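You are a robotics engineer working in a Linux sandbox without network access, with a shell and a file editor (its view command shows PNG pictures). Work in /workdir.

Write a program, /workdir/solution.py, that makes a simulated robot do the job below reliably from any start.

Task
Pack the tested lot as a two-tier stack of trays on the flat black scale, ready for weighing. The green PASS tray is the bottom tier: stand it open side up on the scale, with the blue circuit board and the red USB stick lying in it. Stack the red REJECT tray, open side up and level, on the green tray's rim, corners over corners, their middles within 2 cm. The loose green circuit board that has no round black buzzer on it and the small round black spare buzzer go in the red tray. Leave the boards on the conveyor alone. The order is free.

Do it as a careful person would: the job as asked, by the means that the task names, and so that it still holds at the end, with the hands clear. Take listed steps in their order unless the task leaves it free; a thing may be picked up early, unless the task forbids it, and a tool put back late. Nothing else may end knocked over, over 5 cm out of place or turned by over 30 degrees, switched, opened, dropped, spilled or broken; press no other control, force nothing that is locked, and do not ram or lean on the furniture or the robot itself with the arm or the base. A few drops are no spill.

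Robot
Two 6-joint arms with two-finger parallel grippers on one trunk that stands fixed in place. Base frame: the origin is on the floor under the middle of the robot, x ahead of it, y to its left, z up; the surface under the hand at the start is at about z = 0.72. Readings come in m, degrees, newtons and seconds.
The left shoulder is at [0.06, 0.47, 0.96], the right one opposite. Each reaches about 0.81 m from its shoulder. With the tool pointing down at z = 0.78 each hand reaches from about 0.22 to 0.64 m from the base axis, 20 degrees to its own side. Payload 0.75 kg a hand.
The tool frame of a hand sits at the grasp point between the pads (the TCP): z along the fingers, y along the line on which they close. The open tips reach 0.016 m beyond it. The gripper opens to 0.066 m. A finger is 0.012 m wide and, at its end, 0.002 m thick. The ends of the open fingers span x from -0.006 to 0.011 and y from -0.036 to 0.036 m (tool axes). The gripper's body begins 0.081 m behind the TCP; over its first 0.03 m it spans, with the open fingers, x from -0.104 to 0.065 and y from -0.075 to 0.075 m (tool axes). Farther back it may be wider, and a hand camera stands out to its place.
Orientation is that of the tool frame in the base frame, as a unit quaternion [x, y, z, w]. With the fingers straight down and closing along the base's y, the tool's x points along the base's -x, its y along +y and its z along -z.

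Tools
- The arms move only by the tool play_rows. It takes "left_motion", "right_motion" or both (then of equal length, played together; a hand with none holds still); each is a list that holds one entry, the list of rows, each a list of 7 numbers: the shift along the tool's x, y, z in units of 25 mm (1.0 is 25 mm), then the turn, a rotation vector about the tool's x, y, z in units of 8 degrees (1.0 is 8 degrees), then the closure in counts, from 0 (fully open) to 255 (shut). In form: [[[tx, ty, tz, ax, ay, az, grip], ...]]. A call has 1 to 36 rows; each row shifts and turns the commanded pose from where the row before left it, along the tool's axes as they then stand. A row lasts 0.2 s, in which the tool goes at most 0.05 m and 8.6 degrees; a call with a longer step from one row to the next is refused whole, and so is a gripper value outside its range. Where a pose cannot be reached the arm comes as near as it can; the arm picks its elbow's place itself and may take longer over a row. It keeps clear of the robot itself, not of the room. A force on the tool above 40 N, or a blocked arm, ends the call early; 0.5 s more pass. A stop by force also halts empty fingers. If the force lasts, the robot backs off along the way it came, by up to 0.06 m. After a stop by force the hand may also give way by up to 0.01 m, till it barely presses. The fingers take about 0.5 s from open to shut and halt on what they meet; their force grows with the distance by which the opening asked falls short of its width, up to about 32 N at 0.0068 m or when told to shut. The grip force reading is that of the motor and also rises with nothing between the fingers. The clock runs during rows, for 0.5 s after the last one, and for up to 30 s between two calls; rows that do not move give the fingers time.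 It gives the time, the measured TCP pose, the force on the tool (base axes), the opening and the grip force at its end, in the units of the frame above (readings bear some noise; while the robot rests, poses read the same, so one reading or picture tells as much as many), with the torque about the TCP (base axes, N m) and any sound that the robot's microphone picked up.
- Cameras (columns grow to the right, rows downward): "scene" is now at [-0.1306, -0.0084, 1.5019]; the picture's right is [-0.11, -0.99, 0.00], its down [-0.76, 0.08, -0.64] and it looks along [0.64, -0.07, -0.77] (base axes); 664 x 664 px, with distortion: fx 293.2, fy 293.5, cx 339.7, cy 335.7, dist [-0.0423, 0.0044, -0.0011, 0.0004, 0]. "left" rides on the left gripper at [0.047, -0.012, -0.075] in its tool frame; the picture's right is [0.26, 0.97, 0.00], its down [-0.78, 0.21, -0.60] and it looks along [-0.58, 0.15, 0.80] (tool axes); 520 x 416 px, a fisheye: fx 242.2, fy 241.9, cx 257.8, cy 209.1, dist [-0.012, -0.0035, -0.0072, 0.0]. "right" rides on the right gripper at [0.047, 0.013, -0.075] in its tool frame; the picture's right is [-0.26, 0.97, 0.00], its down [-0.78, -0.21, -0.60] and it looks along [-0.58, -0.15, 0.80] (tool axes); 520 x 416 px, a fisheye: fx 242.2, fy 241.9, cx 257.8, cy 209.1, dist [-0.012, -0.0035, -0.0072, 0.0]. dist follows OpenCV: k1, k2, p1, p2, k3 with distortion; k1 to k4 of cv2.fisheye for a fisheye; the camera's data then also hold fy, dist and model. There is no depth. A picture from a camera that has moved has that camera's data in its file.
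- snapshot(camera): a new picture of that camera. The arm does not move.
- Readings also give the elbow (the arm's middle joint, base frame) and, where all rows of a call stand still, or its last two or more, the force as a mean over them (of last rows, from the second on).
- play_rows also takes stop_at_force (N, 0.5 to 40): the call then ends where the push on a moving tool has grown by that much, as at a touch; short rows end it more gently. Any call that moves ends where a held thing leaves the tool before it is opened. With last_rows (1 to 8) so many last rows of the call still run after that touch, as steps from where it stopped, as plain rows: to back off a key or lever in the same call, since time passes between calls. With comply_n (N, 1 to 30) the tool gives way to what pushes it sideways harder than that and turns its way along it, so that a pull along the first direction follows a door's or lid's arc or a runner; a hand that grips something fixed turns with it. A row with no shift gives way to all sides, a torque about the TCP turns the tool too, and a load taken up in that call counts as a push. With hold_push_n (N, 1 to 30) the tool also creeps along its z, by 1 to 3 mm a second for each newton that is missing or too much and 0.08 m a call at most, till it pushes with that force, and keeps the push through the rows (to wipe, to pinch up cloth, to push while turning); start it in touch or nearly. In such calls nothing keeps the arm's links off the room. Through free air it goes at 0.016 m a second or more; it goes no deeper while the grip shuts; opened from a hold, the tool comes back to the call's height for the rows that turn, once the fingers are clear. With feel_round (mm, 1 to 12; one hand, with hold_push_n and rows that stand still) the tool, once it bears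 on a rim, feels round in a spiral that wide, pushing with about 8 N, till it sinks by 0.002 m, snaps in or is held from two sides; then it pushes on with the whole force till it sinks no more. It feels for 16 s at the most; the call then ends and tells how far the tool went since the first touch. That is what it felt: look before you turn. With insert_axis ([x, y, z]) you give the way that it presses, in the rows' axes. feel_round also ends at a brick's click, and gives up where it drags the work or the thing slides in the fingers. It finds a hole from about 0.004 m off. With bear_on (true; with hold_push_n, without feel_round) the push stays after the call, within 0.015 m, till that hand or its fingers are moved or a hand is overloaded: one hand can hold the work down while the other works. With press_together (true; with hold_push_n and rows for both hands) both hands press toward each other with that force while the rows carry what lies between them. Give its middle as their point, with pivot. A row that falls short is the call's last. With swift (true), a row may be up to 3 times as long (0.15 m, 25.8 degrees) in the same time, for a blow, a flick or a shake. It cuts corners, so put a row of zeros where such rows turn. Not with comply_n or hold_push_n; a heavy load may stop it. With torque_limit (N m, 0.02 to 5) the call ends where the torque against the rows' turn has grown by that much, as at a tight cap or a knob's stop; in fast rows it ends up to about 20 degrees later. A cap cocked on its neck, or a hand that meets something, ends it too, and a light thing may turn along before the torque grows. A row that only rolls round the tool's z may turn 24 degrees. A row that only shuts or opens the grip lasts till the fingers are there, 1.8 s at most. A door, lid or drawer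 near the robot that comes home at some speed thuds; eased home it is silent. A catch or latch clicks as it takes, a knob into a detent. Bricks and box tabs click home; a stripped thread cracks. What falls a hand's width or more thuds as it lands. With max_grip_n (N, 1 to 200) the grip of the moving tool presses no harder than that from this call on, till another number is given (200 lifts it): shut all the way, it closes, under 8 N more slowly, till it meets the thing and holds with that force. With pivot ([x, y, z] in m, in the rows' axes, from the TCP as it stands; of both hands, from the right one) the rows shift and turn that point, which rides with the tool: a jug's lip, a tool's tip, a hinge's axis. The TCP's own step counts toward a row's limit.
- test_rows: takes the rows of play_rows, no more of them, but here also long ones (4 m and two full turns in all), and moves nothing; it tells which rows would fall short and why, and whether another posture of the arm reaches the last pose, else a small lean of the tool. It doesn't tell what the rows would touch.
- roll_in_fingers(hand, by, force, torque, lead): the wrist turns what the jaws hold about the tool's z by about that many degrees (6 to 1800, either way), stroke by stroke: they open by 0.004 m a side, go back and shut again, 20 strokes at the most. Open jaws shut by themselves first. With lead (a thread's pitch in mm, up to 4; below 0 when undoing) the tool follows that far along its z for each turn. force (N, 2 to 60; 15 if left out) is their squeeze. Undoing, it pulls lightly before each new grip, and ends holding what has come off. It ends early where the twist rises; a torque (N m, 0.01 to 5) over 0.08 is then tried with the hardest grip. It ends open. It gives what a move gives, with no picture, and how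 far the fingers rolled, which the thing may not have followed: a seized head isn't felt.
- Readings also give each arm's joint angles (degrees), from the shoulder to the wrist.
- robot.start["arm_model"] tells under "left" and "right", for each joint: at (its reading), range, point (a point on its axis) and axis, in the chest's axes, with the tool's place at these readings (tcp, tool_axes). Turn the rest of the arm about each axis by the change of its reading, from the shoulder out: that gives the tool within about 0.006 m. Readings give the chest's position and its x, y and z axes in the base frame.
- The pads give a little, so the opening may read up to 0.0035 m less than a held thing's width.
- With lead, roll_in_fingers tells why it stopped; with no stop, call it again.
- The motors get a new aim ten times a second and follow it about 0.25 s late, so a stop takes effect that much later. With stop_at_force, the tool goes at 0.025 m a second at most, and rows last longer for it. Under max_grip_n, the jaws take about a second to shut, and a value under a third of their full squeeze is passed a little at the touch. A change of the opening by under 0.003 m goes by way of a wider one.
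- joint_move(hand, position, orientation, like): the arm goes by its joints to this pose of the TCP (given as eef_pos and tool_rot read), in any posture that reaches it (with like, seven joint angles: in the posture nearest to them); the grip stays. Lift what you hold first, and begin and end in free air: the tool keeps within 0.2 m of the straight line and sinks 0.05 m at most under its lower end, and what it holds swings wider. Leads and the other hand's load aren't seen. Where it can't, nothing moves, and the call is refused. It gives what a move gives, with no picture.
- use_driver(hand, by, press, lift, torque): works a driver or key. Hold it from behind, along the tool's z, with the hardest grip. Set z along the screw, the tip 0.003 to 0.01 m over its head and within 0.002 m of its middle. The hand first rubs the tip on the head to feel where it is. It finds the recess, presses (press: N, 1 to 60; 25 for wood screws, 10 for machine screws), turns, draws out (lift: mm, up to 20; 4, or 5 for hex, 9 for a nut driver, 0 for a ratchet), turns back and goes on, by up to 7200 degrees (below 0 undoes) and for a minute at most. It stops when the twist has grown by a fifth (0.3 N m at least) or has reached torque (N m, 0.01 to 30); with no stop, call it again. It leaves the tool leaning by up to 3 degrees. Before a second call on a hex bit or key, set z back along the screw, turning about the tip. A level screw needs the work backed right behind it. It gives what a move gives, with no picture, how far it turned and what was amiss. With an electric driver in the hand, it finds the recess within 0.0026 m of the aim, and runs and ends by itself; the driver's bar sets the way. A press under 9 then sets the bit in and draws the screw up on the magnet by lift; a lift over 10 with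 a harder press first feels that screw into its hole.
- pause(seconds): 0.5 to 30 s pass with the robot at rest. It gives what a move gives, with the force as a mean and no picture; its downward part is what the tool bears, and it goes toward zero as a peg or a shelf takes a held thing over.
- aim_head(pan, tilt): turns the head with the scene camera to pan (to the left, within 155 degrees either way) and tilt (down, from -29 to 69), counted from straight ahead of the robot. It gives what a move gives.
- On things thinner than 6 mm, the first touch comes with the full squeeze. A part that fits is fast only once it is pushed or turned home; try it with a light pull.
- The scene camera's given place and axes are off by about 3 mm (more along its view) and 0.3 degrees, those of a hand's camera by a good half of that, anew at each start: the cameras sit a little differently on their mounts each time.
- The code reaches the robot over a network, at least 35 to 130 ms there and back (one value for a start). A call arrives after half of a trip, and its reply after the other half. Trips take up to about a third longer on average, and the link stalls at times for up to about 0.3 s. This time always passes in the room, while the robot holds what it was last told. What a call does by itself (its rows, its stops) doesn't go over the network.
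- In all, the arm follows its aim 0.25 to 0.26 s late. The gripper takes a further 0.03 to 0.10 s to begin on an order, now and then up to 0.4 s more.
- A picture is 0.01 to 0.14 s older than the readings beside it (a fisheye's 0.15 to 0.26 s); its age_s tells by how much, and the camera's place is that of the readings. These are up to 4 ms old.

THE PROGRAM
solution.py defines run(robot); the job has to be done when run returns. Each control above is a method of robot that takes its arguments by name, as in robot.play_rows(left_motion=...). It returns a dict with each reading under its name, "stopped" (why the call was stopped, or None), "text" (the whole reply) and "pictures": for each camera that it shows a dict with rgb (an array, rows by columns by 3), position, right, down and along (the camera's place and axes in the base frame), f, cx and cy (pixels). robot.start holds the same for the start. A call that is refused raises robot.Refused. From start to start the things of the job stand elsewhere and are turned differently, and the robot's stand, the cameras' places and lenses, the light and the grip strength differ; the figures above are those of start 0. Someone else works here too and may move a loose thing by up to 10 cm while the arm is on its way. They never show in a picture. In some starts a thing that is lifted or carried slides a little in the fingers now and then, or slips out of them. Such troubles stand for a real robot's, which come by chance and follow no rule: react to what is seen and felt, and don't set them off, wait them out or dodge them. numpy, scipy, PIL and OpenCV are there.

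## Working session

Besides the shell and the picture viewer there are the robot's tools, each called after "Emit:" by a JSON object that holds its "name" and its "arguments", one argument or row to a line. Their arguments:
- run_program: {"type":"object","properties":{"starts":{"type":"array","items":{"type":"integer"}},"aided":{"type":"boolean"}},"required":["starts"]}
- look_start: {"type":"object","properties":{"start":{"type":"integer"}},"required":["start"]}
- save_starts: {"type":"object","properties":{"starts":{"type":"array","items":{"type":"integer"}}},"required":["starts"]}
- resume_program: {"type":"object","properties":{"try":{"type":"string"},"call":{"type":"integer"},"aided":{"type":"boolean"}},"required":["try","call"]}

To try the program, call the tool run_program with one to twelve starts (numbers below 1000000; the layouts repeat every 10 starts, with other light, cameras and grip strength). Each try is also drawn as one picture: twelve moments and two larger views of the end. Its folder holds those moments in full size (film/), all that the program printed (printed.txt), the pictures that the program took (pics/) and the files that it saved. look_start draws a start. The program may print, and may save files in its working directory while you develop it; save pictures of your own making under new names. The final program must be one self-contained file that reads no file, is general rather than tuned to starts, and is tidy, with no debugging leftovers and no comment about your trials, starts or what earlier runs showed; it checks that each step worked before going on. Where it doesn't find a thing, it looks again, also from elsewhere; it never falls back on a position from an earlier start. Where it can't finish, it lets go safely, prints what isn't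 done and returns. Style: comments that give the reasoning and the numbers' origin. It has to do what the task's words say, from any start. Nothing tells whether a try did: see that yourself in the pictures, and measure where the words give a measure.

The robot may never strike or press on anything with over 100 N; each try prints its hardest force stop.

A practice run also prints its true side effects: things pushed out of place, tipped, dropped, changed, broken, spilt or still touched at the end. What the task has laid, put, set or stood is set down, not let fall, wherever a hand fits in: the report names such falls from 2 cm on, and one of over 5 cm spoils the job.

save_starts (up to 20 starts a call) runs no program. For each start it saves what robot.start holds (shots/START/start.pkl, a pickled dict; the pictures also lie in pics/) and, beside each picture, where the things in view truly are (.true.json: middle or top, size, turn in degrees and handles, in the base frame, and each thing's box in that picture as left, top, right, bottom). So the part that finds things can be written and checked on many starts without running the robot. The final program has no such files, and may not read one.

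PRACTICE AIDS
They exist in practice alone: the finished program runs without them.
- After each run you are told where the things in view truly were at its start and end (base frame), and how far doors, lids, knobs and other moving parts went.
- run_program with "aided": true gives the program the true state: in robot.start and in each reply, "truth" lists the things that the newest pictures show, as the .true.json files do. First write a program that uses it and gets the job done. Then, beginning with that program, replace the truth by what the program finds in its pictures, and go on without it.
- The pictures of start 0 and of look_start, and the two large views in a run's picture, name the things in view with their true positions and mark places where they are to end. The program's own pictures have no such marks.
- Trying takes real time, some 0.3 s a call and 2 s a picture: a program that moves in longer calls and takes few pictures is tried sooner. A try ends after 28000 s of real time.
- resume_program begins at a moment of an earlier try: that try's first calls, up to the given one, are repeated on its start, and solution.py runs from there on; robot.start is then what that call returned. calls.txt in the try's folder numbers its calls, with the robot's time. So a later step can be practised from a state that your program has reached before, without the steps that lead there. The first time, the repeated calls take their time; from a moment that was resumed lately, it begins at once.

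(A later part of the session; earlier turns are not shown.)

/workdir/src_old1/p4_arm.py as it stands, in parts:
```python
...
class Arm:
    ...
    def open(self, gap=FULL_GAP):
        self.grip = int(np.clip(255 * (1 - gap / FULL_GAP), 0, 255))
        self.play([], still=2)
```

Emit:
{"name": "run_program", "arguments": {
  "starts": [85000,85111,85222,85333,85444,85555,85666,85777,85888,85999],
  "aided": true
}}

```text
start 85000: the program ran to its end; ended at 382 s after 224 calls; force stops 0; side effects: none; picture: runs/064_start85000/film.png
truly, at the start (base frame, m): pass tray middle [0.38, 0.102, 0.737], turned -90.0 degrees; kitchen scale pan top [0.428, -0.098, 0.738], turned -90.0 degrees; circuit board middle [0.546, 0.141, 0.727], turned -89.0 degrees; pass tray top [0.38, 0.102, 0.723], turned -90.0 degrees; usb stick middle [0.474, -0.226, 0.724], turned 5.0 degrees; reject tray middle [0.378, -0.402, 0.737], turned -90.0 degrees; circuit board without a buzzer middle [0.337, 0.368, 0.726], turned -82.0 degrees; reject tray top [0.378, -0.402, 0.723], turned -90.0 degrees; spare buzzer middle [0.612, -0.239, 0.725], turned -11.0 degrees; kitchen scale tare button middle [0.324, -0.153, 0.739], slid to -0.0 (shut 0.0, open 0.002); kitchen scale middle [0.41, -0.098, 0.729], turned -90.0 degrees; black stop button middle [0.6, 0.33, 0.779], slid to -0.0 (shut 0.0, open 0.005); green start button middle [0.6, 0.39, 0.779], slid to -0.0 (shut 0.0, open 0.005); number five board carrier middle [0.63, -0.048, 0.733], turned 0.0 degrees; red emergency stop middle [0.695, 0.335, 0.799], slid to 0.0 (shut 0.0, open 0.008); station selector middle [0.6, 0.455, 0.784], turned to 60.0 degrees (shut 0.0, open 120.0)
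truly, at the end (base frame, m): pass tray middle [0.422, -0.101, 0.755], turned -88.0 degrees; kitchen scale pan top [0.428, -0.098, 0.738], turned -90.0 degrees; pass tray top [0.422, -0.101, 0.741], turned -88.0 degrees; reject tray middle [0.423, -0.101, 0.79], turned 92.0 degrees; circuit board without a buzzer middle [0.423, -0.082, 0.783], turned 2.0 degrees; reject tray top [0.423, -0.101, 0.776], turned 92.0 degrees; spare buzzer middle [0.437, -0.143, 0.782], turned -37.0 degrees; kitchen scale tare button middle [0.324, -0.153, 0.739], slid to -0.0 (shut 0.0, open 0.002); station selector middle [0.6, 0.455, 0.784], turned to 60.0 degrees (shut 0.0, open 120.0); green start button middle [0.6, 0.39, 0.779], slid to -0.0 (shut 0.0, open 0.005); speed dial middle [0.6, 0.525, 0.784], turned to 60.0 degrees (shut 0.0, open 120.0); black stop button middle [0.6, 0.33, 0.779], slid to -0.0 (shut 0.0, open 0.005); kitchen scale middle [0.41, -0.098, 0.729], turned -90.0 degrees; direction switch middle [0.6, 0.595, 0.784], turned to 90.0 degrees (shut 0.0, open 90.0)
truly, parts that move: kitchen scale tare button slides from 0 (shut) to 2 (open) mm: -0 at the start, -0 to -0 on the way, -0 at the end; black stop button slides from 0 (shut) to 5 (open) mm: -0 at the start, -0 to -0 on the way, -0 at the end; green start button slides from 0 (shut) to 5 (open) mm: -0 at the start, -0 to -0 on the way, -0 at the end; red emergency stop slides from 0 (shut) to 8 (open) mm: 0 at the start, 0 to 0 on the way, 0 at the end; station selector turns from 0 (shut) to 120 (open) degrees: 60 at the start, 60 to 60 on the way, 60 at the end; speed dial turns from 0 (shut) to 120 (open) degrees: 60 at the start, 60 to 60 on the way, 60 at the end; direction switch turns from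 0 (shut) to 90 (open) degrees: 90 at the start, 90 to 90 on the way, 90 at the end; main switch turns from 0 (shut) to 90 (open) degrees: 90 at the start, 90 to 90 on the way, 90 at the end

start 85111: the program ran to its end; ended at 416 s after 232 calls; force stops 0; side effects: none; picture: runs/064_start85111/film.png
truly, at the start (base frame, m): pass tray middle [0.354, 0.275, 0.737], turned -91.0 degrees; kitchen scale pan top [0.428, 0.056, 0.738], turned -90.0 degrees; circuit board middle [0.486, 0.192, 0.727], turned 86.0 degrees; pass tray top [0.354, 0.275, 0.723], turned -91.0 degrees; usb stick middle [0.46, -0.325, 0.724], turned -70.0 degrees; reject tray middle [0.35, -0.175, 0.737], turned -90.0 degrees; circuit board without a buzzer middle [0.341, 0.479, 0.726], turned 156.0 degrees; reject tray top [0.35, -0.175, 0.723], turned -90.0 degrees; spare buzzer middle [0.465, -0.251, 0.725], turned -47.0 degrees; black stop button middle [0.6, 0.33, 0.779], slid to -0.0 (shut 0.0, open 0.005); green start button middle [0.6, 0.39, 0.779], slid to -0.0 (shut 0.0, open 0.005); station selector middle [0.6, 0.455, 0.784], turned to 60.0 degrees (shut 0.0, open 120.0); red emergency stop middle [0.695, 0.335, 0.799], slid to 0.0 (shut 0.0, open 0.008); kitchen scale middle [0.41, 0.056, 0.729], turned -90.0 degrees; kitchen scale tare button middle [0.324, 0.001, 0.739], slid to -0.0 (shut 0.0, open 0.002); number five board carrier middle [0.63, 0.106, 0.733], turned 0.0 degrees
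truly, at the end (base frame, m): pass tray middle [0.419, 0.051, 0.755], turned -90.0 degrees; kitchen scale pan top [0.428, 0.056, 0.738], turned -90.0 degrees; pass tray top [0.419, 0.051, 0.741], turned -90.0 degrees; usb stick middle [0.414, 0.009, 0.746], turned -3.0 degrees; reject tray middle [0.42, 0.052, 0.79], turned -89.0 degrees; circuit board without a buzzer middle [0.421, 0.065, 0.783], turned -179.0 degrees; reject tray top [0.42, 0.052, 0.776], turned -89.0 degrees; spare buzzer middle [0.408, 0.008, 0.782], turned -18.0 degrees; station selector middle [0.6, 0.455, 0.784], turned to 60.0 degrees (shut 0.0, open 120.0); green start button middle [0.6, 0.39, 0.779], slid to -0.0 (shut 0.0, open 0.005); speed dial middle [0.6, 0.525, 0.784], turned to 60.0 degrees (shut 0.0, open 120.0); black stop button middle [0.6, 0.33, 0.779], slid to -0.0 (shut 0.0, open 0.005); direction switch middle [0.6, 0.595, 0.784], turned to 90.0 degrees (shut 0.0, open 90.0)
truly, parts that move: black stop button slides from 0 (shut) to 5 (open) mm: -0 at the start, -0 to -0 on the way, -0 at the end; green start button slides from 0 (shut) to 5 (open) mm: -0 at the start, -0 to -0 on the way, -0 at the end; station selector turns from 0 (shut) to 120 (open) degrees: 60 at the start, 60 to 60 on the way, 60 at the end; red emergency stop slides from 0 (shut) to 8 (open) mm: 0 at the start, 0 to 0 on the way, 0 at the end; kitchen scale tare button slides from 0 (shut) to 2 (open) mm: -0 at the start, -0 to -0 on the way, -0 at the end; speed dial turns from 0 (shut) to 120 (open) degrees: 60 at the start, 60 to 60 on the way, 60 at the end; direction switch turns from 0 (shut) to 90 (open) degrees: 90 at the start, 90 to 90 on the way, 90 at the end; main switch turns from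 0 (shut) to 90 (open) degrees: 90 at the start, 90 to 90 on the way, 90 at the end

start 85222: the program ran to its end; ended at 541 s after 290 calls; force stops 0; side effects: none; picture: runs/064_start85222/film.png
truly, at the start (base frame, m): pass tray middle [0.294, 0.134, 0.737], turned -89.0 degrees; kitchen scale pan top [0.378, -0.082, 0.738], turned -90.0 degrees; circuit board middle [0.457, 0.101, 0.727], turned 148.0 degrees; pass tray top [0.294, 0.134, 0.723], turned -89.0 degrees; usb stick middle [0.575, -0.283, 0.724], turned -105.0 degrees; reject tray middle [0.365, -0.406, 0.737], turned -90.0 degrees; circuit board without a buzzer middle [0.407, 0.346, 0.726], turned -90.0 degrees; reject tray top [0.365, -0.406, 0.723], turned -90.0 degrees; spare buzzer middle [0.565, -0.17, 0.725], turned -38.0 degrees; kitchen scale middle [0.36, -0.082, 0.729], turned -90.0 degrees; kitchen scale tare button middle [0.274, -0.137, 0.739], slid to -0.0 (shut 0.0, open 0.002); number five board carrier middle [0.58, -0.032, 0.733], turned 0.0 degrees; black stop button middle [0.55, 0.28, 0.779], slid to -0.0 (shut 0.0, open 0.005); right cylinder cable middle [0.732, -0.241, 0.851]; right switch lead middle [0.724, -0.283, 0.853]; right amplifier lead middle [0.736, -0.107, 0.814]
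truly, at the end (base frame, m): pass tray middle [0.368, -0.077, 0.755], turned -89.0 degrees; kitchen scale pan top [0.378, -0.082, 0.738], turned -90.0 degrees; pass tray top [0.368, -0.077, 0.741], turned -89.0 degrees; reject tray middle [0.367, -0.078, 0.79], turned 91.0 degrees; circuit board without a buzzer middle [0.369, -0.059, 0.783], turned -179.0 degrees; reject tray top [0.367, -0.078, 0.776], turned 91.0 degrees; spare buzzer middle [0.354, -0.118, 0.782], turned -8.0 degrees; station selector middle [0.55, 0.405, 0.784], turned to 60.0 degrees (shut 0.0, open 120.0); speed dial middle [0.55, 0.475, 0.784], turned to 60.0 degrees (shut 0.0, open 120.0); kitchen scale tare button middle [0.274, -0.137, 0.739], slid to -0.0 (shut 0.0, open 0.002); green start button middle [0.55, 0.34, 0.779], slid to -0.0 (shut 0.0, open 0.005); direction switch middle [0.55, 0.545, 0.784], turned to 90.0 degrees (shut 0.0, open 90.0); black stop button middle [0.55, 0.28, 0.779], slid to -0.0 (shut 0.0, open 0.005); kitchen scale middle [0.36, -0.082, 0.729], turned -90.0 degrees; red emergency stop middle [0.645, 0.285, 0.799], slid to 0.0 (shut 0.0, open 0.008)
truly, parts that move: kitchen scale tare button slides from 0 (shut) to 2 (open) mm: -0 at the start, -0 to -0 on the way, -0 at the end; black stop button slides from 0 (shut) to 5 (open) mm: -0 at the start, -0 to -0 on the way, -0 at the end; speed dial turns from 0 (shut) to 120 (open) degrees: 60 at the start, 60 to 60 on the way, 60 at the end; station selector turns from 0 (shut) to 120 (open) degrees: 60 at the start, 60 to 60 on the way, 60 at the end; direction switch turns from 0 (shut) to 90 (open) degrees: 90 at the start, 90 to 90 on the way, 90 at the end; green start button slides from 0 (shut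) to 5 (open) mm: -0 at the start, -0 to -0 on the way, -0 at the end; main switch turns from 0 (shut) to 90 (open) degrees: 90 at the start, 90 to 90 on the way, 90 at the end; red emergency stop slides from 0 (shut) to 8 (open) mm: 0 at the start, 0 to 0 on the way, 0 at the end
Trying again, as a move was stopped in row 13 (left hand): the held thing left the tool; the commanded pose is now the measured one.
Trying again, as a move was stopped in row 15 (left hand): the held thing left the tool; the commanded pose is now the measured one.

start 85333: the program ran to its end; ended at 405 s after 246 calls; force stops 0; side effects: none; picture: runs/064_start85333/film.png
truly, at the start (base frame, m): pass tray middle [0.294, 0.219, 0.737], turned 76.0 degrees; kitchen scale pan top [0.378, 0.023, 0.738], turned -90.0 degrees; circuit board middle [0.45, 0.228, 0.727], turned 155.0 degrees; pass tray top [0.294, 0.219, 0.723], turned 76.0 degrees; usb stick middle [0.375, -0.301, 0.724], turned 65.0 degrees; reject tray middle [0.3, -0.158, 0.737], turned -90.0 degrees; circuit board without a buzzer middle [0.392, 0.421, 0.726], turned -134.0 degrees; reject tray top [0.3, -0.158, 0.723], turned -90.0 degrees; spare buzzer middle [0.562, -0.117, 0.725], turned 47.0 degrees; kitchen scale tare button middle [0.274, -0.032, 0.739], slid to -0.0 (shut 0.0, open 0.002); kitchen scale middle [0.36, 0.023, 0.729], turned -90.0 degrees; green start button middle [0.55, 0.34, 0.779], slid to -0.0 (shut 0.0, open 0.005); black stop button middle [0.55, 0.28, 0.779], slid to -0.0 (shut 0.0, open 0.005); station selector middle [0.55, 0.405, 0.784], turned to 60.0 degrees (shut 0.0, open 120.0); red emergency stop middle [0.645, 0.285, 0.799], slid to 0.0 (shut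 0.0, open 0.008); speed dial middle [0.55, 0.475, 0.784], turned to 60.0 degrees (shut 0.0, open 120.0)
truly, at the end (base frame, m): pass tray middle [0.372, 0.016, 0.755], turned 91.0 degrees; kitchen scale pan top [0.378, 0.023, 0.738], turned -90.0 degrees; pass tray top [0.372, 0.016, 0.741], turned 91.0 degrees; reject tray middle [0.371, 0.016, 0.79], turned -88.0 degrees; circuit board without a buzzer middle [0.372, 0.035, 0.783], turned -178.0 degrees; reject tray top [0.371, 0.016, 0.776], turned -88.0 degrees; spare buzzer middle [0.384, -0.023, 0.782], turned -11.0 degrees; speed dial middle [0.55, 0.475, 0.784], turned to 60.0 degrees (shut 0.0, open 120.0); station selector middle [0.55, 0.405, 0.784], turned to 60.0 degrees (shut 0.0, open 120.0); direction switch middle [0.55, 0.545, 0.784], turned to 90.0 degrees (shut 0.0, open 90.0); green start button middle [0.55, 0.34, 0.779], slid to -0.0 (shut 0.0, open 0.005); black stop button middle [0.55, 0.28, 0.779], slid to -0.0 (shut 0.0, open 0.005); red emergency stop middle [0.645, 0.285, 0.799], slid to 0.0 (shut 0.0, open 0.008); kitchen scale tare button middle [0.274, -0.032, 0.739], slid to -0.0 (shut 0.0, open 0.002); blue spot switch middle [0.645, 0.615, 0.784], turned to 90.0 degrees (shut 0.0, open 90.0)
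truly, parts that move: kitchen scale tare button slides from 0 (shut) to 2 (open) mm: -0 at the start, -0 to -0 on the way, -0 at the end; green start button slides from 0 (shut) to 5 (open) mm: -0 at the start, -0 to -0 on the way, -0 at the end; black stop button slides from 0 (shut) to 5 (open) mm: -0 at the start, -0 to -0 on the way, -0 at the end; station selector turns from 0 (shut) to 120 (open) degrees: 60 at the start, 60 to 60 on the way, 60 at the end; red emergency stop slides from 0 (shut) to 8 (open) mm: 0 at the start, 0 to 0 on the way, 0 at the end; speed dial turns from 0 (shut) to 120 (open) degrees: 60 at the start, 60 to 60 on the way, 60 at the end; direction switch turns from 0 (shut) to 90 (open) degrees: 90 at the start, 90 to 90 on the way, 90 at the end; main switch turns from 0 (shut) to 90 (open) degrees: 90 at the start, 90 to 90 on the way, 90 at the end

start 85444: the program ran to its end; ended at 369 s after 223 calls; force stops 0; side effects: none; picture: runs/064_start85444/film.png
truly, at the start (base frame, m): pass tray middle [0.38, 0.154, 0.737], turned -90.0 degrees; kitchen scale pan top [0.428, -0.046, 0.738], turned -90.0 degrees; circuit board middle [0.495, 0.171, 0.727], turned 0.0 degrees; pass tray top [0.38, 0.154, 0.723], turned -90.0 degrees; usb stick middle [0.571, -0.342, 0.724], turned 155.0 degrees; reject tray middle [0.36, -0.314, 0.737], turned -90.0 degrees; circuit board without a buzzer middle [0.414, 0.321, 0.726], turned 144.0 degrees; reject tray top [0.36, -0.314, 0.723], turned -90.0 degrees; spare buzzer middle [0.55, -0.109, 0.725], turned -87.0 degrees; black stop button middle [0.6, 0.33, 0.779], slid to -0.0 (shut 0.0, open 0.005); kitchen scale tare button middle [0.324, -0.101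, 0.739], slid to -0.0 (shut 0.0, open 0.002); kitchen scale middle [0.41, -0.046, 0.729], turned -90.0 degrees; green start button middle [0.6, 0.39, 0.779], slid to -0.0 (shut 0.0, open 0.005); number five board carrier middle [0.63, 0.004, 0.733], turned 0.0 degrees; red emergency stop middle [0.695, 0.335, 0.799], slid to 0.0 (shut 0.0, open 0.008); station selector middle [0.6, 0.455, 0.784], turned to 60.0 degrees (shut 0.0, open 120.0)
truly, at the end (base frame, m): pass tray middle [0.419, -0.049, 0.755], turned -90.0 degrees; kitchen scale pan top [0.428, -0.046, 0.738], turned -90.0 degrees; pass tray top [0.419, -0.049, 0.741], turned -90.0 degrees; reject tray middle [0.419, -0.047, 0.79], turned -91.0 degrees; circuit board without a buzzer middle [0.42, -0.025, 0.783], turned 180.0 degrees; reject tray top [0.419, -0.047, 0.776], turned -91.0 degrees; spare buzzer middle [0.431, -0.086, 0.782], turned -149.0 degrees; station selector middle [0.6, 0.455, 0.784], turned to 60.0 degrees (shut 0.0, open 120.0); green start button middle [0.6, 0.39, 0.779], slid to -0.0 (shut 0.0, open 0.005); kitchen scale tare button middle [0.324, -0.101, 0.739], slid to -0.0 (shut 0.0, open 0.002); speed dial middle [0.6, 0.525, 0.784], turned to 60.0 degrees (shut 0.0, open 120.0); black stop button middle [0.6, 0.33, 0.779], slid to -0.0 (shut 0.0, open 0.005); direction switch middle [0.6, 0.595, 0.784], turned to 90.0 degrees (shut 0.0, open 90.0); kitchen scale middle [0.41, -0.046, 0.729], turned -90.0 degrees; red emergency stop middle [0.695, 0.335, 0.799], slid to 0.0 (shut 0.0, open 0.008)
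truly, parts that move: black stop button slides from 0 (shut) to 5 (open) mm: -0 at the start, -0 to -0 on the way, -0 at the end; kitchen scale tare button slides from 0 (shut) to 2 (open) mm: -0 at the start, -0 to -0 on the way, -0 at the end; green start button slides from 0 (shut) to 5 (open) mm: -0 at the start, -0 to -0 on the way, -0 at the end; red emergency stop slides from 0 (shut) to 8 (open) mm: 0 at the start, 0 to 0 on the way, 0 at the end; station selector turns from 0 (shut) to 120 (open) degrees: 60 at the start, 60 to 60 on the way, 60 at the end; speed dial turns from 0 (shut) to 120 (open) degrees: 60 at the start, 60 to 60 on the way, 60 at the end; direction switch turns from 0 (shut) to 90 (open) degrees: 90 at the start, 90 to 90 on the way, 90 at the end; right near clamp jaw slides from 0 (shut) to 60 (open) mm: 0.3 at the start, 0.3 to 0.3 on the way, 0.3 at the end

start 85555: the program ran to its end; ended at 382 s after 218 calls; force stops 0; side effects: none; picture: runs/064_start85555/film.png
truly, at the start (base frame, m): pass tray middle [0.304, 0.098, 0.737], turned -175.0 degrees; kitchen scale pan top [0.378, -0.09, 0.738], turned -90.0 degrees; circuit board middle [0.526, 0.157, 0.727], turned 91.0 degrees; pass tray top [0.304, 0.098, 0.723], turned -175.0 degrees; usb stick middle [0.496, -0.336, 0.724], turned -40.0 degrees; reject tray middle [0.331, -0.336, 0.737], turned -90.0 degrees; circuit board without a buzzer middle [0.305, 0.235, 0.726], turned -52.0 degrees; reject tray top [0.331, -0.336, 0.723], turned -90.0 degrees; spare buzzer middle [0.45, -0.24, 0.725], turned 177.0 degrees; kitchen scale tare button middle [0.274, -0.145, 0.739], slid to -0.0 (shut 0.0, open 0.002); kitchen scale middle [0.36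, -0.09, 0.729], turned -90.0 degrees; right switch lead middle [0.724, -0.233, 0.853]; number five board carrier middle [0.58, -0.04, 0.733], turned 0.0 degrees; right cylinder cable middle [0.732, -0.191, 0.851]; black stop button middle [0.55, 0.33, 0.779], slid to -0.0 (shut 0.0, open 0.005); right fibre loop middle [0.74, -0.29, 0.829]
truly, at the end (base frame, m): pass tray middle [0.377, -0.087, 0.755], turned 90.0 degrees; kitchen scale pan top [0.378, -0.09, 0.738], turned -90.0 degrees; pass tray top [0.377, -0.087, 0.741], turned 90.0 degrees; reject tray middle [0.378, -0.087, 0.79], turned -90.0 degrees; circuit board without a buzzer middle [0.38, -0.069, 0.783], turned 0.0 degrees; reject tray top [0.378, -0.087, 0.776], turned -90.0 degrees; spare buzzer middle [0.368, -0.128, 0.782], turned -153.0 degrees; station selector middle [0.55, 0.455, 0.784], turned to 60.0 degrees (shut 0.0, open 120.0); green start button middle [0.55, 0.39, 0.779], slid to -0.0 (shut 0.0, open 0.005); kitchen scale tare button middle [0.274, -0.145, 0.739], slid to -0.0 (shut 0.0, open 0.002); speed dial middle [0.55, 0.525, 0.784], turned to 60.0 degrees (shut 0.0, open 120.0); black stop button middle [0.55, 0.33, 0.779], slid to -0.0 (shut 0.0, open 0.005); kitchen scale middle [0.36, -0.09, 0.729], turned -90.0 degrees; red emergency stop middle [0.645, 0.335, 0.799], slid to 0.0 (shut 0.0, open 0.008)
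truly, parts that move: kitchen scale tare button slides from 0 (shut) to 2 (open) mm: -0 at the start, -0 to -0 on the way, -0 at the end; black stop button slides from 0 (shut) to 5 (open) mm: -0 at the start, -0 to -0 on the way, -0 at the end; station selector turns from 0 (shut) to 120 (open) degrees: 60 at the start, 60 to 60 on the way, 60 at the end; green start button slides from 0 (shut) to 5 (open) mm: -0 at the start, -0 to -0 on the way, -0 at the end; speed dial turns from 0 (shut) to 120 (open) degrees: 60 at the start, 60 to 60 on the way, 60 at the end; direction switch turns from 0 (shut) to 90 (open) degrees: 90 at the start, 90 to 90 on the way, 90 at the end; main switch turns from 0 (shut) to 90 (open) degrees: 90 at the start, 90 to 90 on the way, 90 at the end; right near clamp jaw slides from 0 (shut) to 60 (open) mm: 0.3 at the start, 0.3 to 0.3 on the way, 0.3 at the end

start 85666: the program ran to its end; ended at 588 s after 311 calls; force stops 0; side effects: none; picture: runs/064_start85666/film.png
truly, at the start (base frame, m): pass tray middle [0.383, 0.231, 0.737], turned 100.0 degrees; kitchen scale pan top [0.428, 0.041, 0.738], turned -90.0 degrees; circuit board middle [0.546, 0.221, 0.727], turned 145.0 degrees; pass tray top [0.383, 0.231, 0.723], turned 100.0 degrees; usb stick middle [0.52, -0.351, 0.724], turned -8.0 degrees; reject tray middle [0.377, -0.272, 0.737], turned -90.0 degrees; circuit board without a buzzer middle [0.473, 0.396, 0.726], turned -7.0 degrees; reject tray top [0.377, -0.272, 0.723], turned -90.0 degrees; spare buzzer middle [0.526, -0.144, 0.725], turned 100.0 degrees; kitchen scale tare button middle [0.324, -0.014, 0.739], slid to -0.0 (shut 0.0, open 0.002); black stop button middle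 [0.6, 0.33, 0.779], slid to -0.0 (shut 0.0, open 0.005); green start button middle [0.6, 0.39, 0.779], slid to -0.0 (shut 0.0, open 0.005); kitchen scale middle [0.41, 0.041, 0.729], turned -90.0 degrees; station selector middle [0.6, 0.455, 0.784], turned to 60.0 degrees (shut 0.0, open 120.0); red emergency stop middle [0.695, 0.335, 0.799], slid to 0.0 (shut 0.0, open 0.008); speed dial middle [0.6, 0.525, 0.784], turned to 60.0 degrees (shut 0.0, open 120.0)
truly, at the end (base frame, m): pass tray middle [0.413, 0.039, 0.755], turned 89.0 degrees; kitchen scale pan top [0.428, 0.041, 0.738], turned -90.0 degrees; pass tray top [0.413, 0.039, 0.741], turned 89.0 degrees; reject tray middle [0.414, 0.04, 0.79], turned -90.0 degrees; circuit board without a buzzer middle [0.416, 0.064, 0.783], turned 0.0 degrees; reject tray top [0.414, 0.04, 0.776], turned -90.0 degrees; spare buzzer middle [0.405, 0.003, 0.782], turned 132.0 degrees; station selector middle [0.6, 0.455, 0.784], turned to 60.0 degrees (shut 0.0, open 120.0); green start button middle [0.6, 0.39, 0.779], slid to -0.0 (shut 0.0, open 0.005); speed dial middle [0.6, 0.525, 0.784], turned to 60.0 degrees (shut 0.0, open 120.0); black stop button middle [0.6, 0.33, 0.779], slid to -0.0 (shut 0.0, open 0.005); direction switch middle [0.6, 0.595, 0.784], turned to 90.0 degrees (shut 0.0, open 90.0); kitchen scale tare button middle [0.324, -0.014, 0.739], slid to -0.0 (shut 0.0, open 0.002); red emergency stop middle [0.695, 0.335, 0.799], slid to 0.0 (shut 0.0, open 0.008)
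truly, parts that move: kitchen scale tare button slides from 0 (shut) to 2 (open) mm: -0 at the start, -0 to -0 on the way, -0 at the end; black stop button slides from 0 (shut) to 5 (open) mm: -0 at the start, -0 to -0 on the way, -0 at the end; green start button slides from 0 (shut) to 5 (open) mm: -0 at the start, -0 to -0 on the way, -0 at the end; station selector turns from 0 (shut) to 120 (open) degrees: 60 at the start, 60 to 60 on the way, 60 at the end; red emergency stop slides from 0 (shut) to 8 (open) mm: 0 at the start, 0 to 0 on the way, 0 at the end; speed dial turns from 0 (shut) to 120 (open) degrees: 60 at the start, 60 to 60 on the way, 60 at the end; direction switch turns from 0 (shut) to 90 (open) degrees: 90 at the start, 90 to 90 on the way, 90 at the end; main switch turns from 0 (shut) to 90 (open) degrees: 90 at the start, 90 to 90 on the way, 90 at the end
Trying again, as a move was stopped in row 13 (left hand): the held thing left the tool; the commanded pose is now the measured one.
Trying again, as a move was stopped in row 14 (left hand): the held thing left the tool; the commanded pose is now the measured one.

start 85777: the program ran to its end; ended at 396 s after 232 calls; force stops 0; side effects: none; picture: runs/064_start85777/film.png
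truly, at the start (base frame, m): pass tray middle [0.363, 0.213, 0.737], turned -174.0 degrees; kitchen scale pan top [0.378, -0.116, 0.738], turned -90.0 degrees; circuit board middle [0.468, 0.099, 0.727], turned 90.0 degrees; pass tray top [0.363, 0.213, 0.723], turned -174.0 degrees; usb stick middle [0.514, -0.249, 0.724], turned -29.0 degrees; reject tray middle [0.346, -0.367, 0.737], turned -90.0 degrees; circuit board without a buzzer middle [0.368, 0.357, 0.726], turned 174.0 degrees; reject tray top [0.346, -0.367, 0.723], turned -90.0 degrees; spare buzzer middle [0.462, -0.26, 0.725], turned 29.0 degrees; kitchen scale tare button middle [0.274, -0.171, 0.739], slid to -0.0 (shut 0.0, open 0.002); kitchen scale middle [0.36, -0.116, 0.729], turned -90.0 degrees; black stop button middle [0.55, 0.28, 0.779], slid to -0.0 (shut 0.0, open 0.005); green start button middle [0.55, 0.34, 0.779], slid to -0.0 (shut 0.0, open 0.005); number five board carrier middle [0.58, -0.066, 0.733], turned 0.0 degrees; right switch lead middle [0.724, -0.283, 0.853]; red emergency stop middle [0.645, 0.285, 0.799], slid to 0.0 (shut 0.0, open 0.008)
truly, at the end (base frame, m): pass tray middle [0.37, -0.119, 0.755], turned 89.0 degrees; kitchen scale pan top [0.378, -0.116, 0.738], turned -90.0 degrees; pass tray top [0.37, -0.119, 0.741], turned 89.0 degrees; reject tray middle [0.371, -0.118, 0.79], turned 89.0 degrees; circuit board without a buzzer middle [0.373, -0.098, 0.783], turned 180.0 degrees; reject tray top [0.371, -0.118, 0.776], turned 89.0 degrees; spare buzzer middle [0.361, -0.157, 0.782], turned 62.0 degrees; station selector middle [0.55, 0.405, 0.784], turned to 60.0 degrees (shut 0.0, open 120.0); kitchen scale tare button middle [0.274, -0.171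, 0.739], slid to -0.0 (shut 0.0, open 0.002); speed dial middle [0.55, 0.475, 0.784], turned to 60.0 degrees (shut 0.0, open 120.0); green start button middle [0.55, 0.34, 0.779], slid to -0.0 (shut 0.0, open 0.005); direction switch middle [0.55, 0.545, 0.784], turned to 90.0 degrees (shut 0.0, open 90.0); black stop button middle [0.55, 0.28, 0.779], slid to -0.0 (shut 0.0, open 0.005); kitchen scale middle [0.36, -0.116, 0.729], turned -90.0 degrees; red emergency stop middle [0.645, 0.285, 0.799], slid to 0.0 (shut 0.0, open 0.008); blue spot switch middle [0.645, 0.615, 0.784], turned to 90.0 degrees (shut 0.0, open 90.0)
truly, parts that move: kitchen scale tare button slides from 0 (shut) to 2 (open) mm: -0 at the start, -0 to -0 on the way, -0 at the end; black stop button slides from 0 (shut) to 5 (open) mm: -0 at the start, -0 to -0 on the way, -0 at the end; green start button slides from 0 (shut) to 5 (open) mm: -0 at the start, -0 to -0 on the way, -0 at the end; red emergency stop slides from 0 (shut) to 8 (open) mm: 0 at the start, 0 to 0 on the way, 0 at the end; station selector turns from 0 (shut) to 120 (open) degrees: 60 at the start, 60 to 60 on the way, 60 at the end; speed dial turns from 0 (shut) to 120 (open) degrees: 60 at the start, 60 to 60 on the way, 60 at the end; direction switch turns from 0 (shut) to 90 (open) degrees: 90 at the start, 90 to 90 on the way, 90 at the end; right near clamp jaw slides from 0 (shut) to 60 (open) mm: 0.3 at the start, 0.3 to 0.3 on the way, 0.3 at the end

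start 85888: the program ran to its end; ended at 392 s after 223 calls; force stops 0; side effects: none; picture: runs/064_start85888/film.png
truly, at the start (base frame, m): pass tray middle [0.298, 0.158, 0.737], turned 100.0 degrees; kitchen scale pan top [0.407, -0.05, 0.738], turned -90.0 degrees; circuit board middle [0.483, 0.155, 0.727], turned 113.0 degrees; pass tray top [0.298, 0.158, 0.723], turned 100.0 degrees; usb stick middle [0.465, -0.292, 0.724], turned -174.0 degrees; reject tray middle [0.299, -0.365, 0.737], turned -90.0 degrees; circuit board without a buzzer middle [0.455, 0.359, 0.726], turned -85.0 degrees; reject tray top [0.299, -0.365, 0.723], turned -90.0 degrees; spare buzzer middle [0.537, -0.135, 0.725], turned 171.0 degrees; kitchen scale tare button middle [0.303, -0.105, 0.739], slid to -0.0 (shut 0.0, open 0.002); kitchen scale middle [0.389, -0.05, 0.729], turned -90.0 degrees; black stop button middle [0.55, 0.28, 0.779], slid to -0.0 (shut 0.0, open 0.005); green start button middle [0.55, 0.34, 0.779], slid to -0.0 (shut 0.0, open 0.005); red emergency stop middle [0.645, 0.285, 0.799], slid to 0.0 (shut 0.0, open 0.008); station selector middle [0.55, 0.405, 0.784], turned to 60.0 degrees (shut 0.0, open 120.0); left switch lead middle [0.724, 0.217, 0.853]
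truly, at the end (base frame, m): pass tray middle [0.393, -0.057, 0.755], turned 89.0 degrees; kitchen scale pan top [0.407, -0.05, 0.738], turned -90.0 degrees; pass tray top [0.393, -0.057, 0.741], turned 89.0 degrees; reject tray middle [0.395, -0.055, 0.79], turned 90.0 degrees; circuit board without a buzzer middle [0.397, -0.038, 0.783], turned 180.0 degrees; reject tray top [0.395, -0.055, 0.776], turned 90.0 degrees; spare buzzer middle [0.406, -0.097, 0.782], turned 171.0 degrees; station selector middle [0.55, 0.405, 0.784], turned to 60.0 degrees (shut 0.0, open 120.0); speed dial middle [0.55, 0.475, 0.784], turned to 60.0 degrees (shut 0.0, open 120.0); green start button middle [0.55, 0.34, 0.779], slid to -0.0 (shut 0.0, open 0.005); direction switch middle [0.55, 0.545, 0.784], turned to 90.0 degrees (shut 0.0, open 90.0); black stop button middle [0.55, 0.28, 0.779], slid to -0.0 (shut 0.0, open 0.005); kitchen scale tare button middle [0.303, -0.105, 0.739], slid to -0.0 (shut 0.0, open 0.002); red emergency stop middle [0.645, 0.285, 0.799], slid to 0.0 (shut 0.0, open 0.008); blue spot switch middle [0.645, 0.615, 0.784], turned to 90.0 degrees (shut 0.0, open 90.0); kitchen scale middle [0.389, -0.05, 0.729], turned -90.0 degrees
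truly, parts that move: kitchen scale tare button slides from 0 (shut) to 2 (open) mm: -0 at the start, -0 to -0 on the way, -0 at the end; black stop button slides from 0 (shut) to 5 (open) mm: -0 at the start, -0 to -0 on the way, -0 at the end; green start button slides from 0 (shut) to 5 (open) mm: -0 at the start, -0 to -0 on the way, -0 at the end; red emergency stop slides from 0 (shut) to 8 (open) mm: 0 at the start, 0 to 0 on the way, 0 at the end; station selector turns from 0 (shut) to 120 (open) degrees: 60 at the start, 60 to 60 on the way, 60 at the end; speed dial turns from 0 (shut) to 120 (open) degrees: 60 at the start, 60 to 60 on the way, 60 at the end; direction switch turns from 0 (shut) to 90 (open) degrees: 90 at the start, 90 to 90 on the way, 90 at the end; main switch turns from 0 (shut) to 90 (open) degrees: 90 at the start, 90 to 90 on the way, 90 at the end

start 85999: the program ran to its end; ended at 370 s after 204 calls; force stops 0; side effects: none; picture: runs/064_start85999/film.png
truly, at the start (base frame, m): pass tray middle [0.347, 0.221, 0.737], turned -107.0 degrees; kitchen scale pan top [0.395, 0.0, 0.738], turned -90.0 degrees; circuit board middle [0.597, 0.196, 0.727], turned -130.0 degrees; pass tray top [0.347, 0.221, 0.723], turned -107.0 degrees; usb stick middle [0.568, -0.347, 0.724], turned 168.0 degrees; reject tray middle [0.36, -0.296, 0.737], turned -90.0 degrees; circuit board without a buzzer middle [0.477, 0.331, 0.726], turned 7.0 degrees; reject tray top [0.36, -0.296, 0.723], turned -90.0 degrees; spare buzzer middle [0.401, -0.111, 0.725], turned 0.0 degrees; kitchen scale tare button middle [0.291, -0.055, 0.739], slid to -0.0 (shut 0.0, open 0.002); kitchen scale middle [0.377, 0.0, 0.729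], turned -90.0 degrees; black stop button middle [0.6, 0.33, 0.779], slid to -0.0 (shut 0.0, open 0.005); green start button middle [0.6, 0.39, 0.779], slid to -0.0 (shut 0.0, open 0.005); number five board carrier middle [0.597, 0.05, 0.733], turned 0.0 degrees; station selector middle [0.6, 0.455, 0.784], turned to 60.0 degrees (shut 0.0, open 120.0); red emergency stop middle [0.695, 0.335, 0.799], slid to 0.0 (shut 0.0, open 0.008)
truly, at the end (base frame, m): pass tray middle [0.391, -0.001, 0.755], turned -90.0 degrees; kitchen scale pan top [0.395, 0.0, 0.738], turned -90.0 degrees; pass tray top [0.391, -0.001, 0.741], turned -90.0 degrees; reject tray middle [0.39, 0.0, 0.79], turned -89.0 degrees; circuit board without a buzzer middle [0.392, 0.016, 0.783], turned 0.0 degrees; reject tray top [0.39, 0.0, 0.776], turned -89.0 degrees; spare buzzer middle [0.403, -0.042, 0.782], turned -3.0 degrees; station selector middle [0.6, 0.455, 0.784], turned to 60.0 degrees (shut 0.0, open 120.0); green start button middle [0.6, 0.39, 0.779], slid to -0.0 (shut 0.0, open 0.005); speed dial middle [0.6, 0.525, 0.784], turned to 60.0 degrees (shut 0.0, open 120.0); black stop button middle [0.6, 0.33, 0.779], slid to -0.0 (shut 0.0, open 0.005); direction switch middle [0.6, 0.595, 0.784], turned to 90.0 degrees (shut 0.0, open 90.0); kitchen scale tare button middle [0.291, -0.055, 0.739], slid to -0.0 (shut 0.0, open 0.002); red emergency stop middle [0.695, 0.335, 0.799], slid to 0.0 (shut 0.0, open 0.008)
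truly, parts that move: kitchen scale tare button slides from 0 (shut) to 2 (open) mm: -0 at the start, -0 to -0 on the way, -0 at the end; black stop button slides from 0 (shut) to 5 (open) mm: -0 at the start, -0 to -0 on the way, -0 at the end; green start button slides from 0 (shut) to 5 (open) mm: -0 at the start, -0 to -0 on the way, -0 at the end; station selector turns from 0 (shut) to 120 (open) degrees: 60 at the start, 60 to 60 on the way, 60 at the end; red emergency stop slides from 0 (shut) to 8 (open) mm: 0 at the start, 0 to 0 on the way, 0 at the end; speed dial turns from 0 (shut) to 120 (open) degrees: 60 at the start, 60 to 60 on the way, 60 at the end; direction switch turns from 0 (shut) to 90 (open) degrees: 90 at the start, 90 to 90 on the way, 90 at the end; main switch turns from 0 (shut) to 90 (open) degrees: 90 at the start, 90 to 90 on the way, 90 at the end
```

```bash
cd /workdir; for d in runs/064*; do echo "== $d"; grep -E "TRUE MOVE|TROUBLE|CRAMPED|SOUGHT|SOUND|END" $d/log.txt | cut -c1-330; done; grep -h "carried" runs/064*/log.txt | awk '{n=$3" "$4; v=$NF; c[n]++; s[n]+=v; if(!(n in mx)||v>mx[n])mx[n]=v; if(!(n in mn)||v<mn[n])mn[n]=v} END{for(n in c)print n,c[n],mn[n],s[n]/c[n],mx[n]}'
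```

```text
== runs/064_start85000
[71] TRUE MOVE pass tray [ 1. -3.  0.] tilt 0
[81] TRUE MOVE circuit board [-84.  19.   0.] tilt 0
[224] END cpu 23 t 381.9 | buzzer [-42.5 -12.5   4.   51. ] tilt 0 | green tray [ 12.  -3.  18. -88.] tilt 0 | USB stick [43.6 16.5  4.  88. ] tilt 0 | blue board [-17.   -0.4   4.   -1. ] tilt 0 | red tray [ 0.  1. 35.  0.] tilt 0 | green board [19.  -0.7  4.   0. ] tilt 0
== runs/064_start85111
[115] TRUE MOVE reject tray [53. 53.  0.] tilt 0
[232] END cpu 27 t 415.8 | buzzer [ 43.8 -12.8   4.   71. ] tilt 0 | green tray [  9.  -5.  18. -90.] tilt 0 | USB stick [41. -5.  4. 87.] tilt 0 | blue board [-22.  -1.   4.   0.] tilt 0 | red tray [-1.  1. 35.  1.] tilt 0 | green board [-13.    1.2   4.    0. ] tilt 0
== runs/064_start85222
[19] TROUBLE a move was stopped in row 13 (left hand): the held thing left the tool; the commanded pose is now the measured one
[28] SOUGHT green tray None [ 2.   7.4 -0.   0.5  0.4] true tilt 0 z [0.72, 0.755]
[41] TROUBLE a move was stopped in row 15 (left hand): the held thing left the tool; the commanded pose is now the measured one
[52] SOUGHT green tray None [-1.7  4.7 11.5 -0.8  7.3] true tilt 8 z [0.72, 0.776]
[141] TRUE MOVE pass tray [2. 2. 0.] tilt 0
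[290] END cpu 38 t 541.1 | buzzer [-39.8  13.7   4.   81. ] tilt 0 | green tray [  8.   5.  18. -89.] tilt 0 | USB stick [45.9 -6.8  4.  89. ] tilt 0 | blue board [-17.    0.3   4.    0. ] tilt 0 | red tray [ 1. -1. 35.  0.] tilt 0 | green board [19.  -2.3  4.   0. ] tilt 0
== runs/064_start85333
[13] TRUE MOVE pass tray [54. 46.  0.] tilt 0
[203] TRUE MOVE pass tray [-1. -3.  0.] tilt 0
[203] TRUE MOVE reject tray [-1. -3.  0.] tilt 0
[246] END cpu 25 t 404.7 | buzzer [39.4 11.6  4.  77. ] tilt 0 | green tray [ 12.  -7.  18. -89.] tilt 0 | USB stick [-40.2  -8.3   4.  -89. ] tilt 0 | blue board [21.  -1.4  4.   1. ] tilt 0 | red tray [ 0.  1. 35.  1.] tilt 0 | green board [-19.    1.7   4.    0. ] tilt 0
== runs/064_start85444
[54] TRUE MOVE pass tray [-30.   4.   0.] tilt 0
[223] END cpu 25 t 368.4 | buzzer [ 38.8  12.7   4.  -58. ] tilt 0 | green tray [  9.  -3.  18. -90.] tilt 0 | USB stick [43.  4.  4. 89.] tilt 0 | blue board [-21.   2.   4.  -1.] tilt 0 | red tray [-2.  0. 35. -1.] tilt 0 | green board [-22.    0.6   4.    1. ] tilt 0
== runs/064_start85555
[218] END cpu 25 t 381.6 | buzzer [ 41. -10.   4. -63.] tilt 0 | green tray [ 17.   3.  18. -90.] tilt 0 | USB stick [-47.  10.   4. -90.] tilt 0 | blue board [14.  0.  4. -1.] tilt 0 | red tray [ 0. -1. 35.  0.] tilt 0 | green board [-18.   2.   4.   0.] tilt 0
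== runs/064_start85666
[205] TROUBLE a move was stopped in row 13 (left hand): the held thing left the tool; the commanded pose is now the measured one
[232] SOUGHT green board None [-0.2 -0.4 -2.9 -1.8  3. ] true tilt 0 z [0.72, 0.732]
[258] TROUBLE a move was stopped in row 14 (left hand): the held thing left the tool; the commanded pose is now the measured one
[267] SOUGHT green board None [ 2.2  0.8  5.3 -2.4 18.2] true tilt 0 z [0.72, 0.732]
[311] END cpu 42 t 588.2 | buzzer [37. -9.  4. 42.] tilt 0 | green tray [ 3. -2. 18. 89.] tilt 0 | USB stick [-42.2   8.3   4.  -90. ] tilt 0 | blue board [23.  -0.6  4.   1. ] tilt 0 | red tray [ 1. -1. 35.  1.] tilt 0 | green board [-24.   2.   4.   0.] tilt 0
== runs/064_start85777
[13] TRUE MOVE pass tray [29. -8.  0.] tilt 0
[119] TRUE MOVE pass tray [ 2. -3.  0.] tilt 0
[119] TRUE MOVE usb stick [ 2. -3.  0.] tilt 0
[232] END cpu 25 t 396.1 | buzzer [-39.2   9.3   4.  -27. ] tilt 0 | green tray [10. -3. 18. 89.] tilt 0 | USB stick [-44.1   4.2   4.   87. ] tilt 0 | blue board [22.  -0.6  4.   0. ] tilt 0 | red tray [ 1. -1. 35.  0.] tilt 0 | green board [20.  -1.7  4.   1. ] tilt 0
== runs/064_start85888
[42] TRUE MOVE usb stick [-37. -47.   0.] tilt 0
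[78] TRUE MOVE pass tray [ 0. -6.  0.] tilt 0
[184] TRUE MOVE reject tray [4. 1. 0.] tilt 0
[223] END cpu 23 t 392.3 | buzzer [-42. -11.   4.  81.] tilt 0 | green tray [ 4. -7. 18. 89.] tilt 0 | USB stick [-38.9  -4.7   4.   88. ] tilt 0 | blue board [22.   1.4  4.   0. ] tilt 0 | red tray [ 2. -2. 35.  1.] tilt 0 | green board [17. -2.  4.  0.] tilt 0
== runs/064_start85999
[64] TRUE MOVE pass tray [0. 3. 0.] tilt 0
[204] END cpu 24 t 370.0 | buzzer [42.2 12.3  4.  86. ] tilt 0 | green tray [ 14.  -1.  18. -90.] tilt 0 | USB stick [ 44.   2.   4. -90.] tilt 0 | blue board [-16.   1.   4.  -1.] tilt 0 | red tray [-1. -1. 35.  1.] tilt 0 | green board [-16.    2.3   4.   -1. ] tilt 0
buzzer over 10 49.0 52.19 57.5
red tray 10 31.8 34.32 36.6
USB stick 10 49.4 52 54.0
green board 10 49.0 51.63 53.4
blue board 10 48.3 51.37 55.3
green tray 11 30.4 33.2545 37.7
```

```bash
cd /workdir; for p in 85000:71 85222:141 85333:203 85777:119 85888:78 85888:184 85999:64; do s=${p%:*}; c=${p#*:}; echo "== $s"; grep -B7 -A3 "^\[$c\] TRUE MOVE" runs/064_start$s/log.txt | grep -v "see .* True" | cut -c1-190; done; echo; for b in $(ls runs | cut -c1-3 | sort -u | tail -22); do n=$(ls runs/$b*/log.txt 2>/dev/null | wc -l); [ $n -gt 2 ] && python3 - $b <<'E'
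import sys,glob,re,numpy as np
fs=glob.glob('/workdir/runs/%s*/log.txt'%sys.argv[1]); out=[]
for f in fs:
    for l in open(f):
        m=re.match(r'\[\d+\] TRUE MOVE (pass|reject) tray \[(.*?)\]',l)
        if m:
            v=np.linalg.norm([float(x) for x in m[2].split()])
            if v<15: out.append('%s%.0f'%(m[1][0],v))
print(sys.argv[1],len(fs),out)
E
done
```

```text
== 85000
[42]   refit USB stick 0.90 54 [ 1.2 -1.  -1.7 -1.2 -2.6 -0.4] err [12.8  3.  -4.6 -1.8  2.9]
[51] touch right over 2.5 hand-goal [ 0.  -0.2  2.6 -0.1  0.1 -0.5] deficits [ 0.9 -1.  -2.2 -1.6 -0.9  1.1  3.5]
[52] picked USB stick gap 16.7
[53]   carried USB stick over end 49.4
[54]   refit USB stick 0.62 16 [ 1.8 -0.4  0.5  0.5 -0.1  1.2] err [12.8  3.9 -3.   0.4  0.4]
[54]   refit green tray 1.00 27 [ 1.8 -0.5 -2.5 -0.2 -0.3 -1.7] err [17.7  4.7 -2.5 -1.5  0.4]
[66] touch right over -2.8 hand-goal [ 3.6  1.6 -2.5  0.7 -0.5 -0.1] deficits [ 0.7 -0.5 -0.2  0.6 -2.3  0.   0.3  2.7  5.2]
[71] TRUE MOVE pass tray [ 1. -3.  0.] tilt 0
[71] LAID USB stick green tray seat [-42.9 -11.1   3.   88.6   0. ] true [42.6 17.5  4.  88. ] tilt 0
== 85222
[115]   refit USB stick 0.85 51 [-0.3  0.9 -2.5  0.1  0.2  0.2] err [10.1 12.8 -2.7  0.6  0.2]
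[123] touch right over 3.8 hand-goal [ 2.1 -0.3  3.8  0.1 -0.1  0.3] deficits [ 4.6 -0.6 -1.1 -0.8 -0.6  2.3]
[124] picked USB stick gap 16.6
[125]   carried USB stick over end 53.4
[126]   refit USB stick 0.64 18 [ 2.2  1.7  2.5  0.   0.1 -0.1] err [ 2.6  7.  -1.   0.7  0.1]
[126]   refit green tray 1.00 59 [-0.1  0.7 -0.  -0.4 -0.1 -0.1] err [ 7.2  7.4 -0.   1.   0.4]
[136] touch right over -0.1 hand-goal [ 1.   1.9 -0.   0.6 -0.3  0.2] deficits [ 1.7  0.4  0.4 -0.8 -0.5  0.7  2.9]
[141] TRUE MOVE pass tray [2. 2. 0.] tilt 0
[141] LAID USB stick green tray seat [-45.7  13.7   3.   89.5   0. ] true [ 45.  -7.   4. -90.] tilt 0
== 85333
[184] touch right over -0.1 hand-goal [-0.5  0.5 -0.   0.1  0.4 -0. ] deficits [ 2.3 -0.4 -2.9 -1.5 -1.5 -1.3  1.   3.4]
[185]   refit buzzer 1.00 24 [ 3.2 -0.3 -2.9  0.  -0.2  0. ] err [  2.5   3.9  -3.3 -47.    0.2]
[186] picked buzzer gap 11.9
[187]   carried buzzer over end 49.7
[188]   refit buzzer 0.83 5 [ 2.2 -1.2 -1.6  0.   0.1 -0. ] err [  2.6  -0.1  -2.  -47.4   0.4]
[188]   refit red tray 1.00 45 [ 0.8 -3.1 -2.9 -0.7 -0.  -0.7] err [ 1.8  0.3 -2.9 -0.2  0.7]
[198] touch right over -1.4 hand-goal [ 0.7  0.7 -1.4  0.2  0.  -0. ] deficits [-0.9 -0.5 -0.9 -0.5 -1.4  0.7  2.5]
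[203] TRUE MOVE pass tray [-1. -3.  0.] tilt 0
[203] TRUE MOVE reject tray [-1. -3.  0.] tilt 0
[203] LAID buzzer red tray seat [-40.6 -11.5   3.   30.    0. ] true [39.4 11.6  4.  77. ] tilt 0
== 85777
[89]   refit blue board 0.88 68 [ 0.8 -0.4 -0.4  0.4  1.3 -0.4] err [ 2.8  8.6 -1.5 -1.   1.3]
[98] touch left over 4.4 hand-goal [ 2.4 -2.9  4.7 -0.4 -0.8 -0. ] deficits [ 1.9 -0.4 -0.1  1.8  0.5  2.9  5.4]
[99] picked blue board gap 4.5
[100]   carried blue board over end 50.1
[101]   refit blue board 0.94 34 [-4.8 -2.7  0.   0.3  1.9  0.5] err [2.9 9.3 3.9 0.5 1.7]
[101]   refit green tray 1.00 41 [-0.8  1.1 -1.  -0.9  0.6 -0. ] err [ 2.6  9.4 -1.  -0.3  1.1]
[114] touch left over -2.1 hand-goal [ 1.6 -3.1  1.7 -0.2  0.1 -0.2] deficits [0.2 0.4 1.3 0.5 1.4 3.3 4.3 4.7 5.9 8.4]
[119] TRUE MOVE pass tray [ 2. -3.  0.] tilt 0
[119] TRUE MOVE usb stick [ 2. -3.  0.] tilt 0
== 85888
[52]   refit USB stick 0.85 51 [-0.2 -1.4 -1.7 -0.1 -0.5 -0.5] err [15.4  7.3 -4.3 -2.   0.5]
[61] touch right over 2.7 hand-goal [ 0.1 -0.1  2.9 -0.1 -0.4 -0.1] deficits [ 1.3  0.5  0.3 -0.3  0.6  1.3  3.7]
[62] picked USB stick gap 16.9
[63]   carried USB stick over end 51.8
[64]   refit USB stick 1.00 30 [-0.6 -2.3  3.9 -0.3 -3.2 -0.3] err [13.9  5.9  1.6 -0.3  3.2]
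[64]   refit green tray 1.00 29 [ 0.7 -0.6 -1.1  0.2 -0.  -0.8] err [ 7.   5.8 -1.1 -0.2  0.2]
[73] touch right over 2.5 hand-goal [ 1.5  1.3  2.5  0.5 -0.6 -0.3] deficits [-1.3  0.7  1.3  0.4  2.1  4.3]
[78] TRUE MOVE pass tray [ 0. -6.  0.] tilt 0
[78] LAID USB stick green tray seat [-40.  -11.9   3.   88.2   0. ] true [-39.9  -5.7   4.   88. ] tilt 0
== 85888
[165] touch right over 2.7 hand-goal [ 2.  -0.2  2.6  0.  -0.3  0.1] deficits [-3.1 -0.9 -2.  -0.7  1.8]
[166]   refit buzzer 1.00 24 [-2.8 -1.  -0.8  0.1 -0.5  0. ] err [  6.4   7.4   1.  -80.9   0.5]
[167] picked buzzer gap 12.2
[168]   carried buzzer over end 56.5
[169]   refit buzzer 1.00 7 [ 3.4  1.9 -1.2  0.1  0.   0. ] err [  5.8   8.8   0.1 -81.5   0.3]
[169]   refit red tray 1.00 44 [ 1.5  2.6  2.2  0.9 -0.2 -0.4] err [ 6.9  7.8  2.2 -1.1  0.9]
[179] touch right over 1.1 hand-goal [ 1.   0.7  1.3  0.1 -0.2 -0.2] deficits [ 0.6 -0.1 -1.8 -1.3  0.1  1.7  4.1]
[184] TRUE MOVE reject tray [4. 1. 0.] tilt 0
[184] LAID buzzer red tray seat [42.5 11.2  3.   0.   0. ] true [-42. -11.   4.  81.] tilt 0
== 85999
[38]   refit USB stick 0.85 51 [-1.8 -0.2 -1.7 -0.2 -0.2 -0.4] err [ 16.6 -11.   -5.7  -0.4   0.3]
[46] touch right over 4.7 hand-goal [-0.  -0.2  5.2 -0.1  0.2 -0.4] deficits [-0.9 -1.4 -0.6 -0.8  1.6  4.1]
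[47] picked USB stick gap 16.9
[48]   carried USB stick over end 50.3
[49]   refit USB stick 0.93 28 [-0.2  0.   3.6  0.  -2.9 -0.2] err [11.4 -1.3  0.1  0.5  3. ]
[49]   refit green tray 1.00 33 [-3.8  0.1 -1.1 -0.1  0.4  0.7] err [ 2.  -0.6 -1.1  0.7  0.4]
[59] touch right over -1.3 hand-goal [-0.   0.9 -0.9  0.2 -0.1 -0. ] deficits [-3.3  2.3  4.5  2.2  1.7  3.3  5. ]
[64] TRUE MOVE pass tray [0. 3. 0.] tilt 0
[64] LAID USB stick green tray seat [-44.6  -8.8   3.  -89.7   0. ] true [ 43.   3.   4. -90.] tilt 0

041 10 ['p3', 'p4', 'p3', 'p3', 'r6', 'p5']
045 6 ['p4', 'p3', 'r3', 'r3']
049 3 []
050 10 ['r4', 'p3', 'p4', 'p4', 'p3', 'p3']
064 10 ['p3', 'p4', 'p3', 'r3', 'p3', 'p6', 'r4', 'p3']
```

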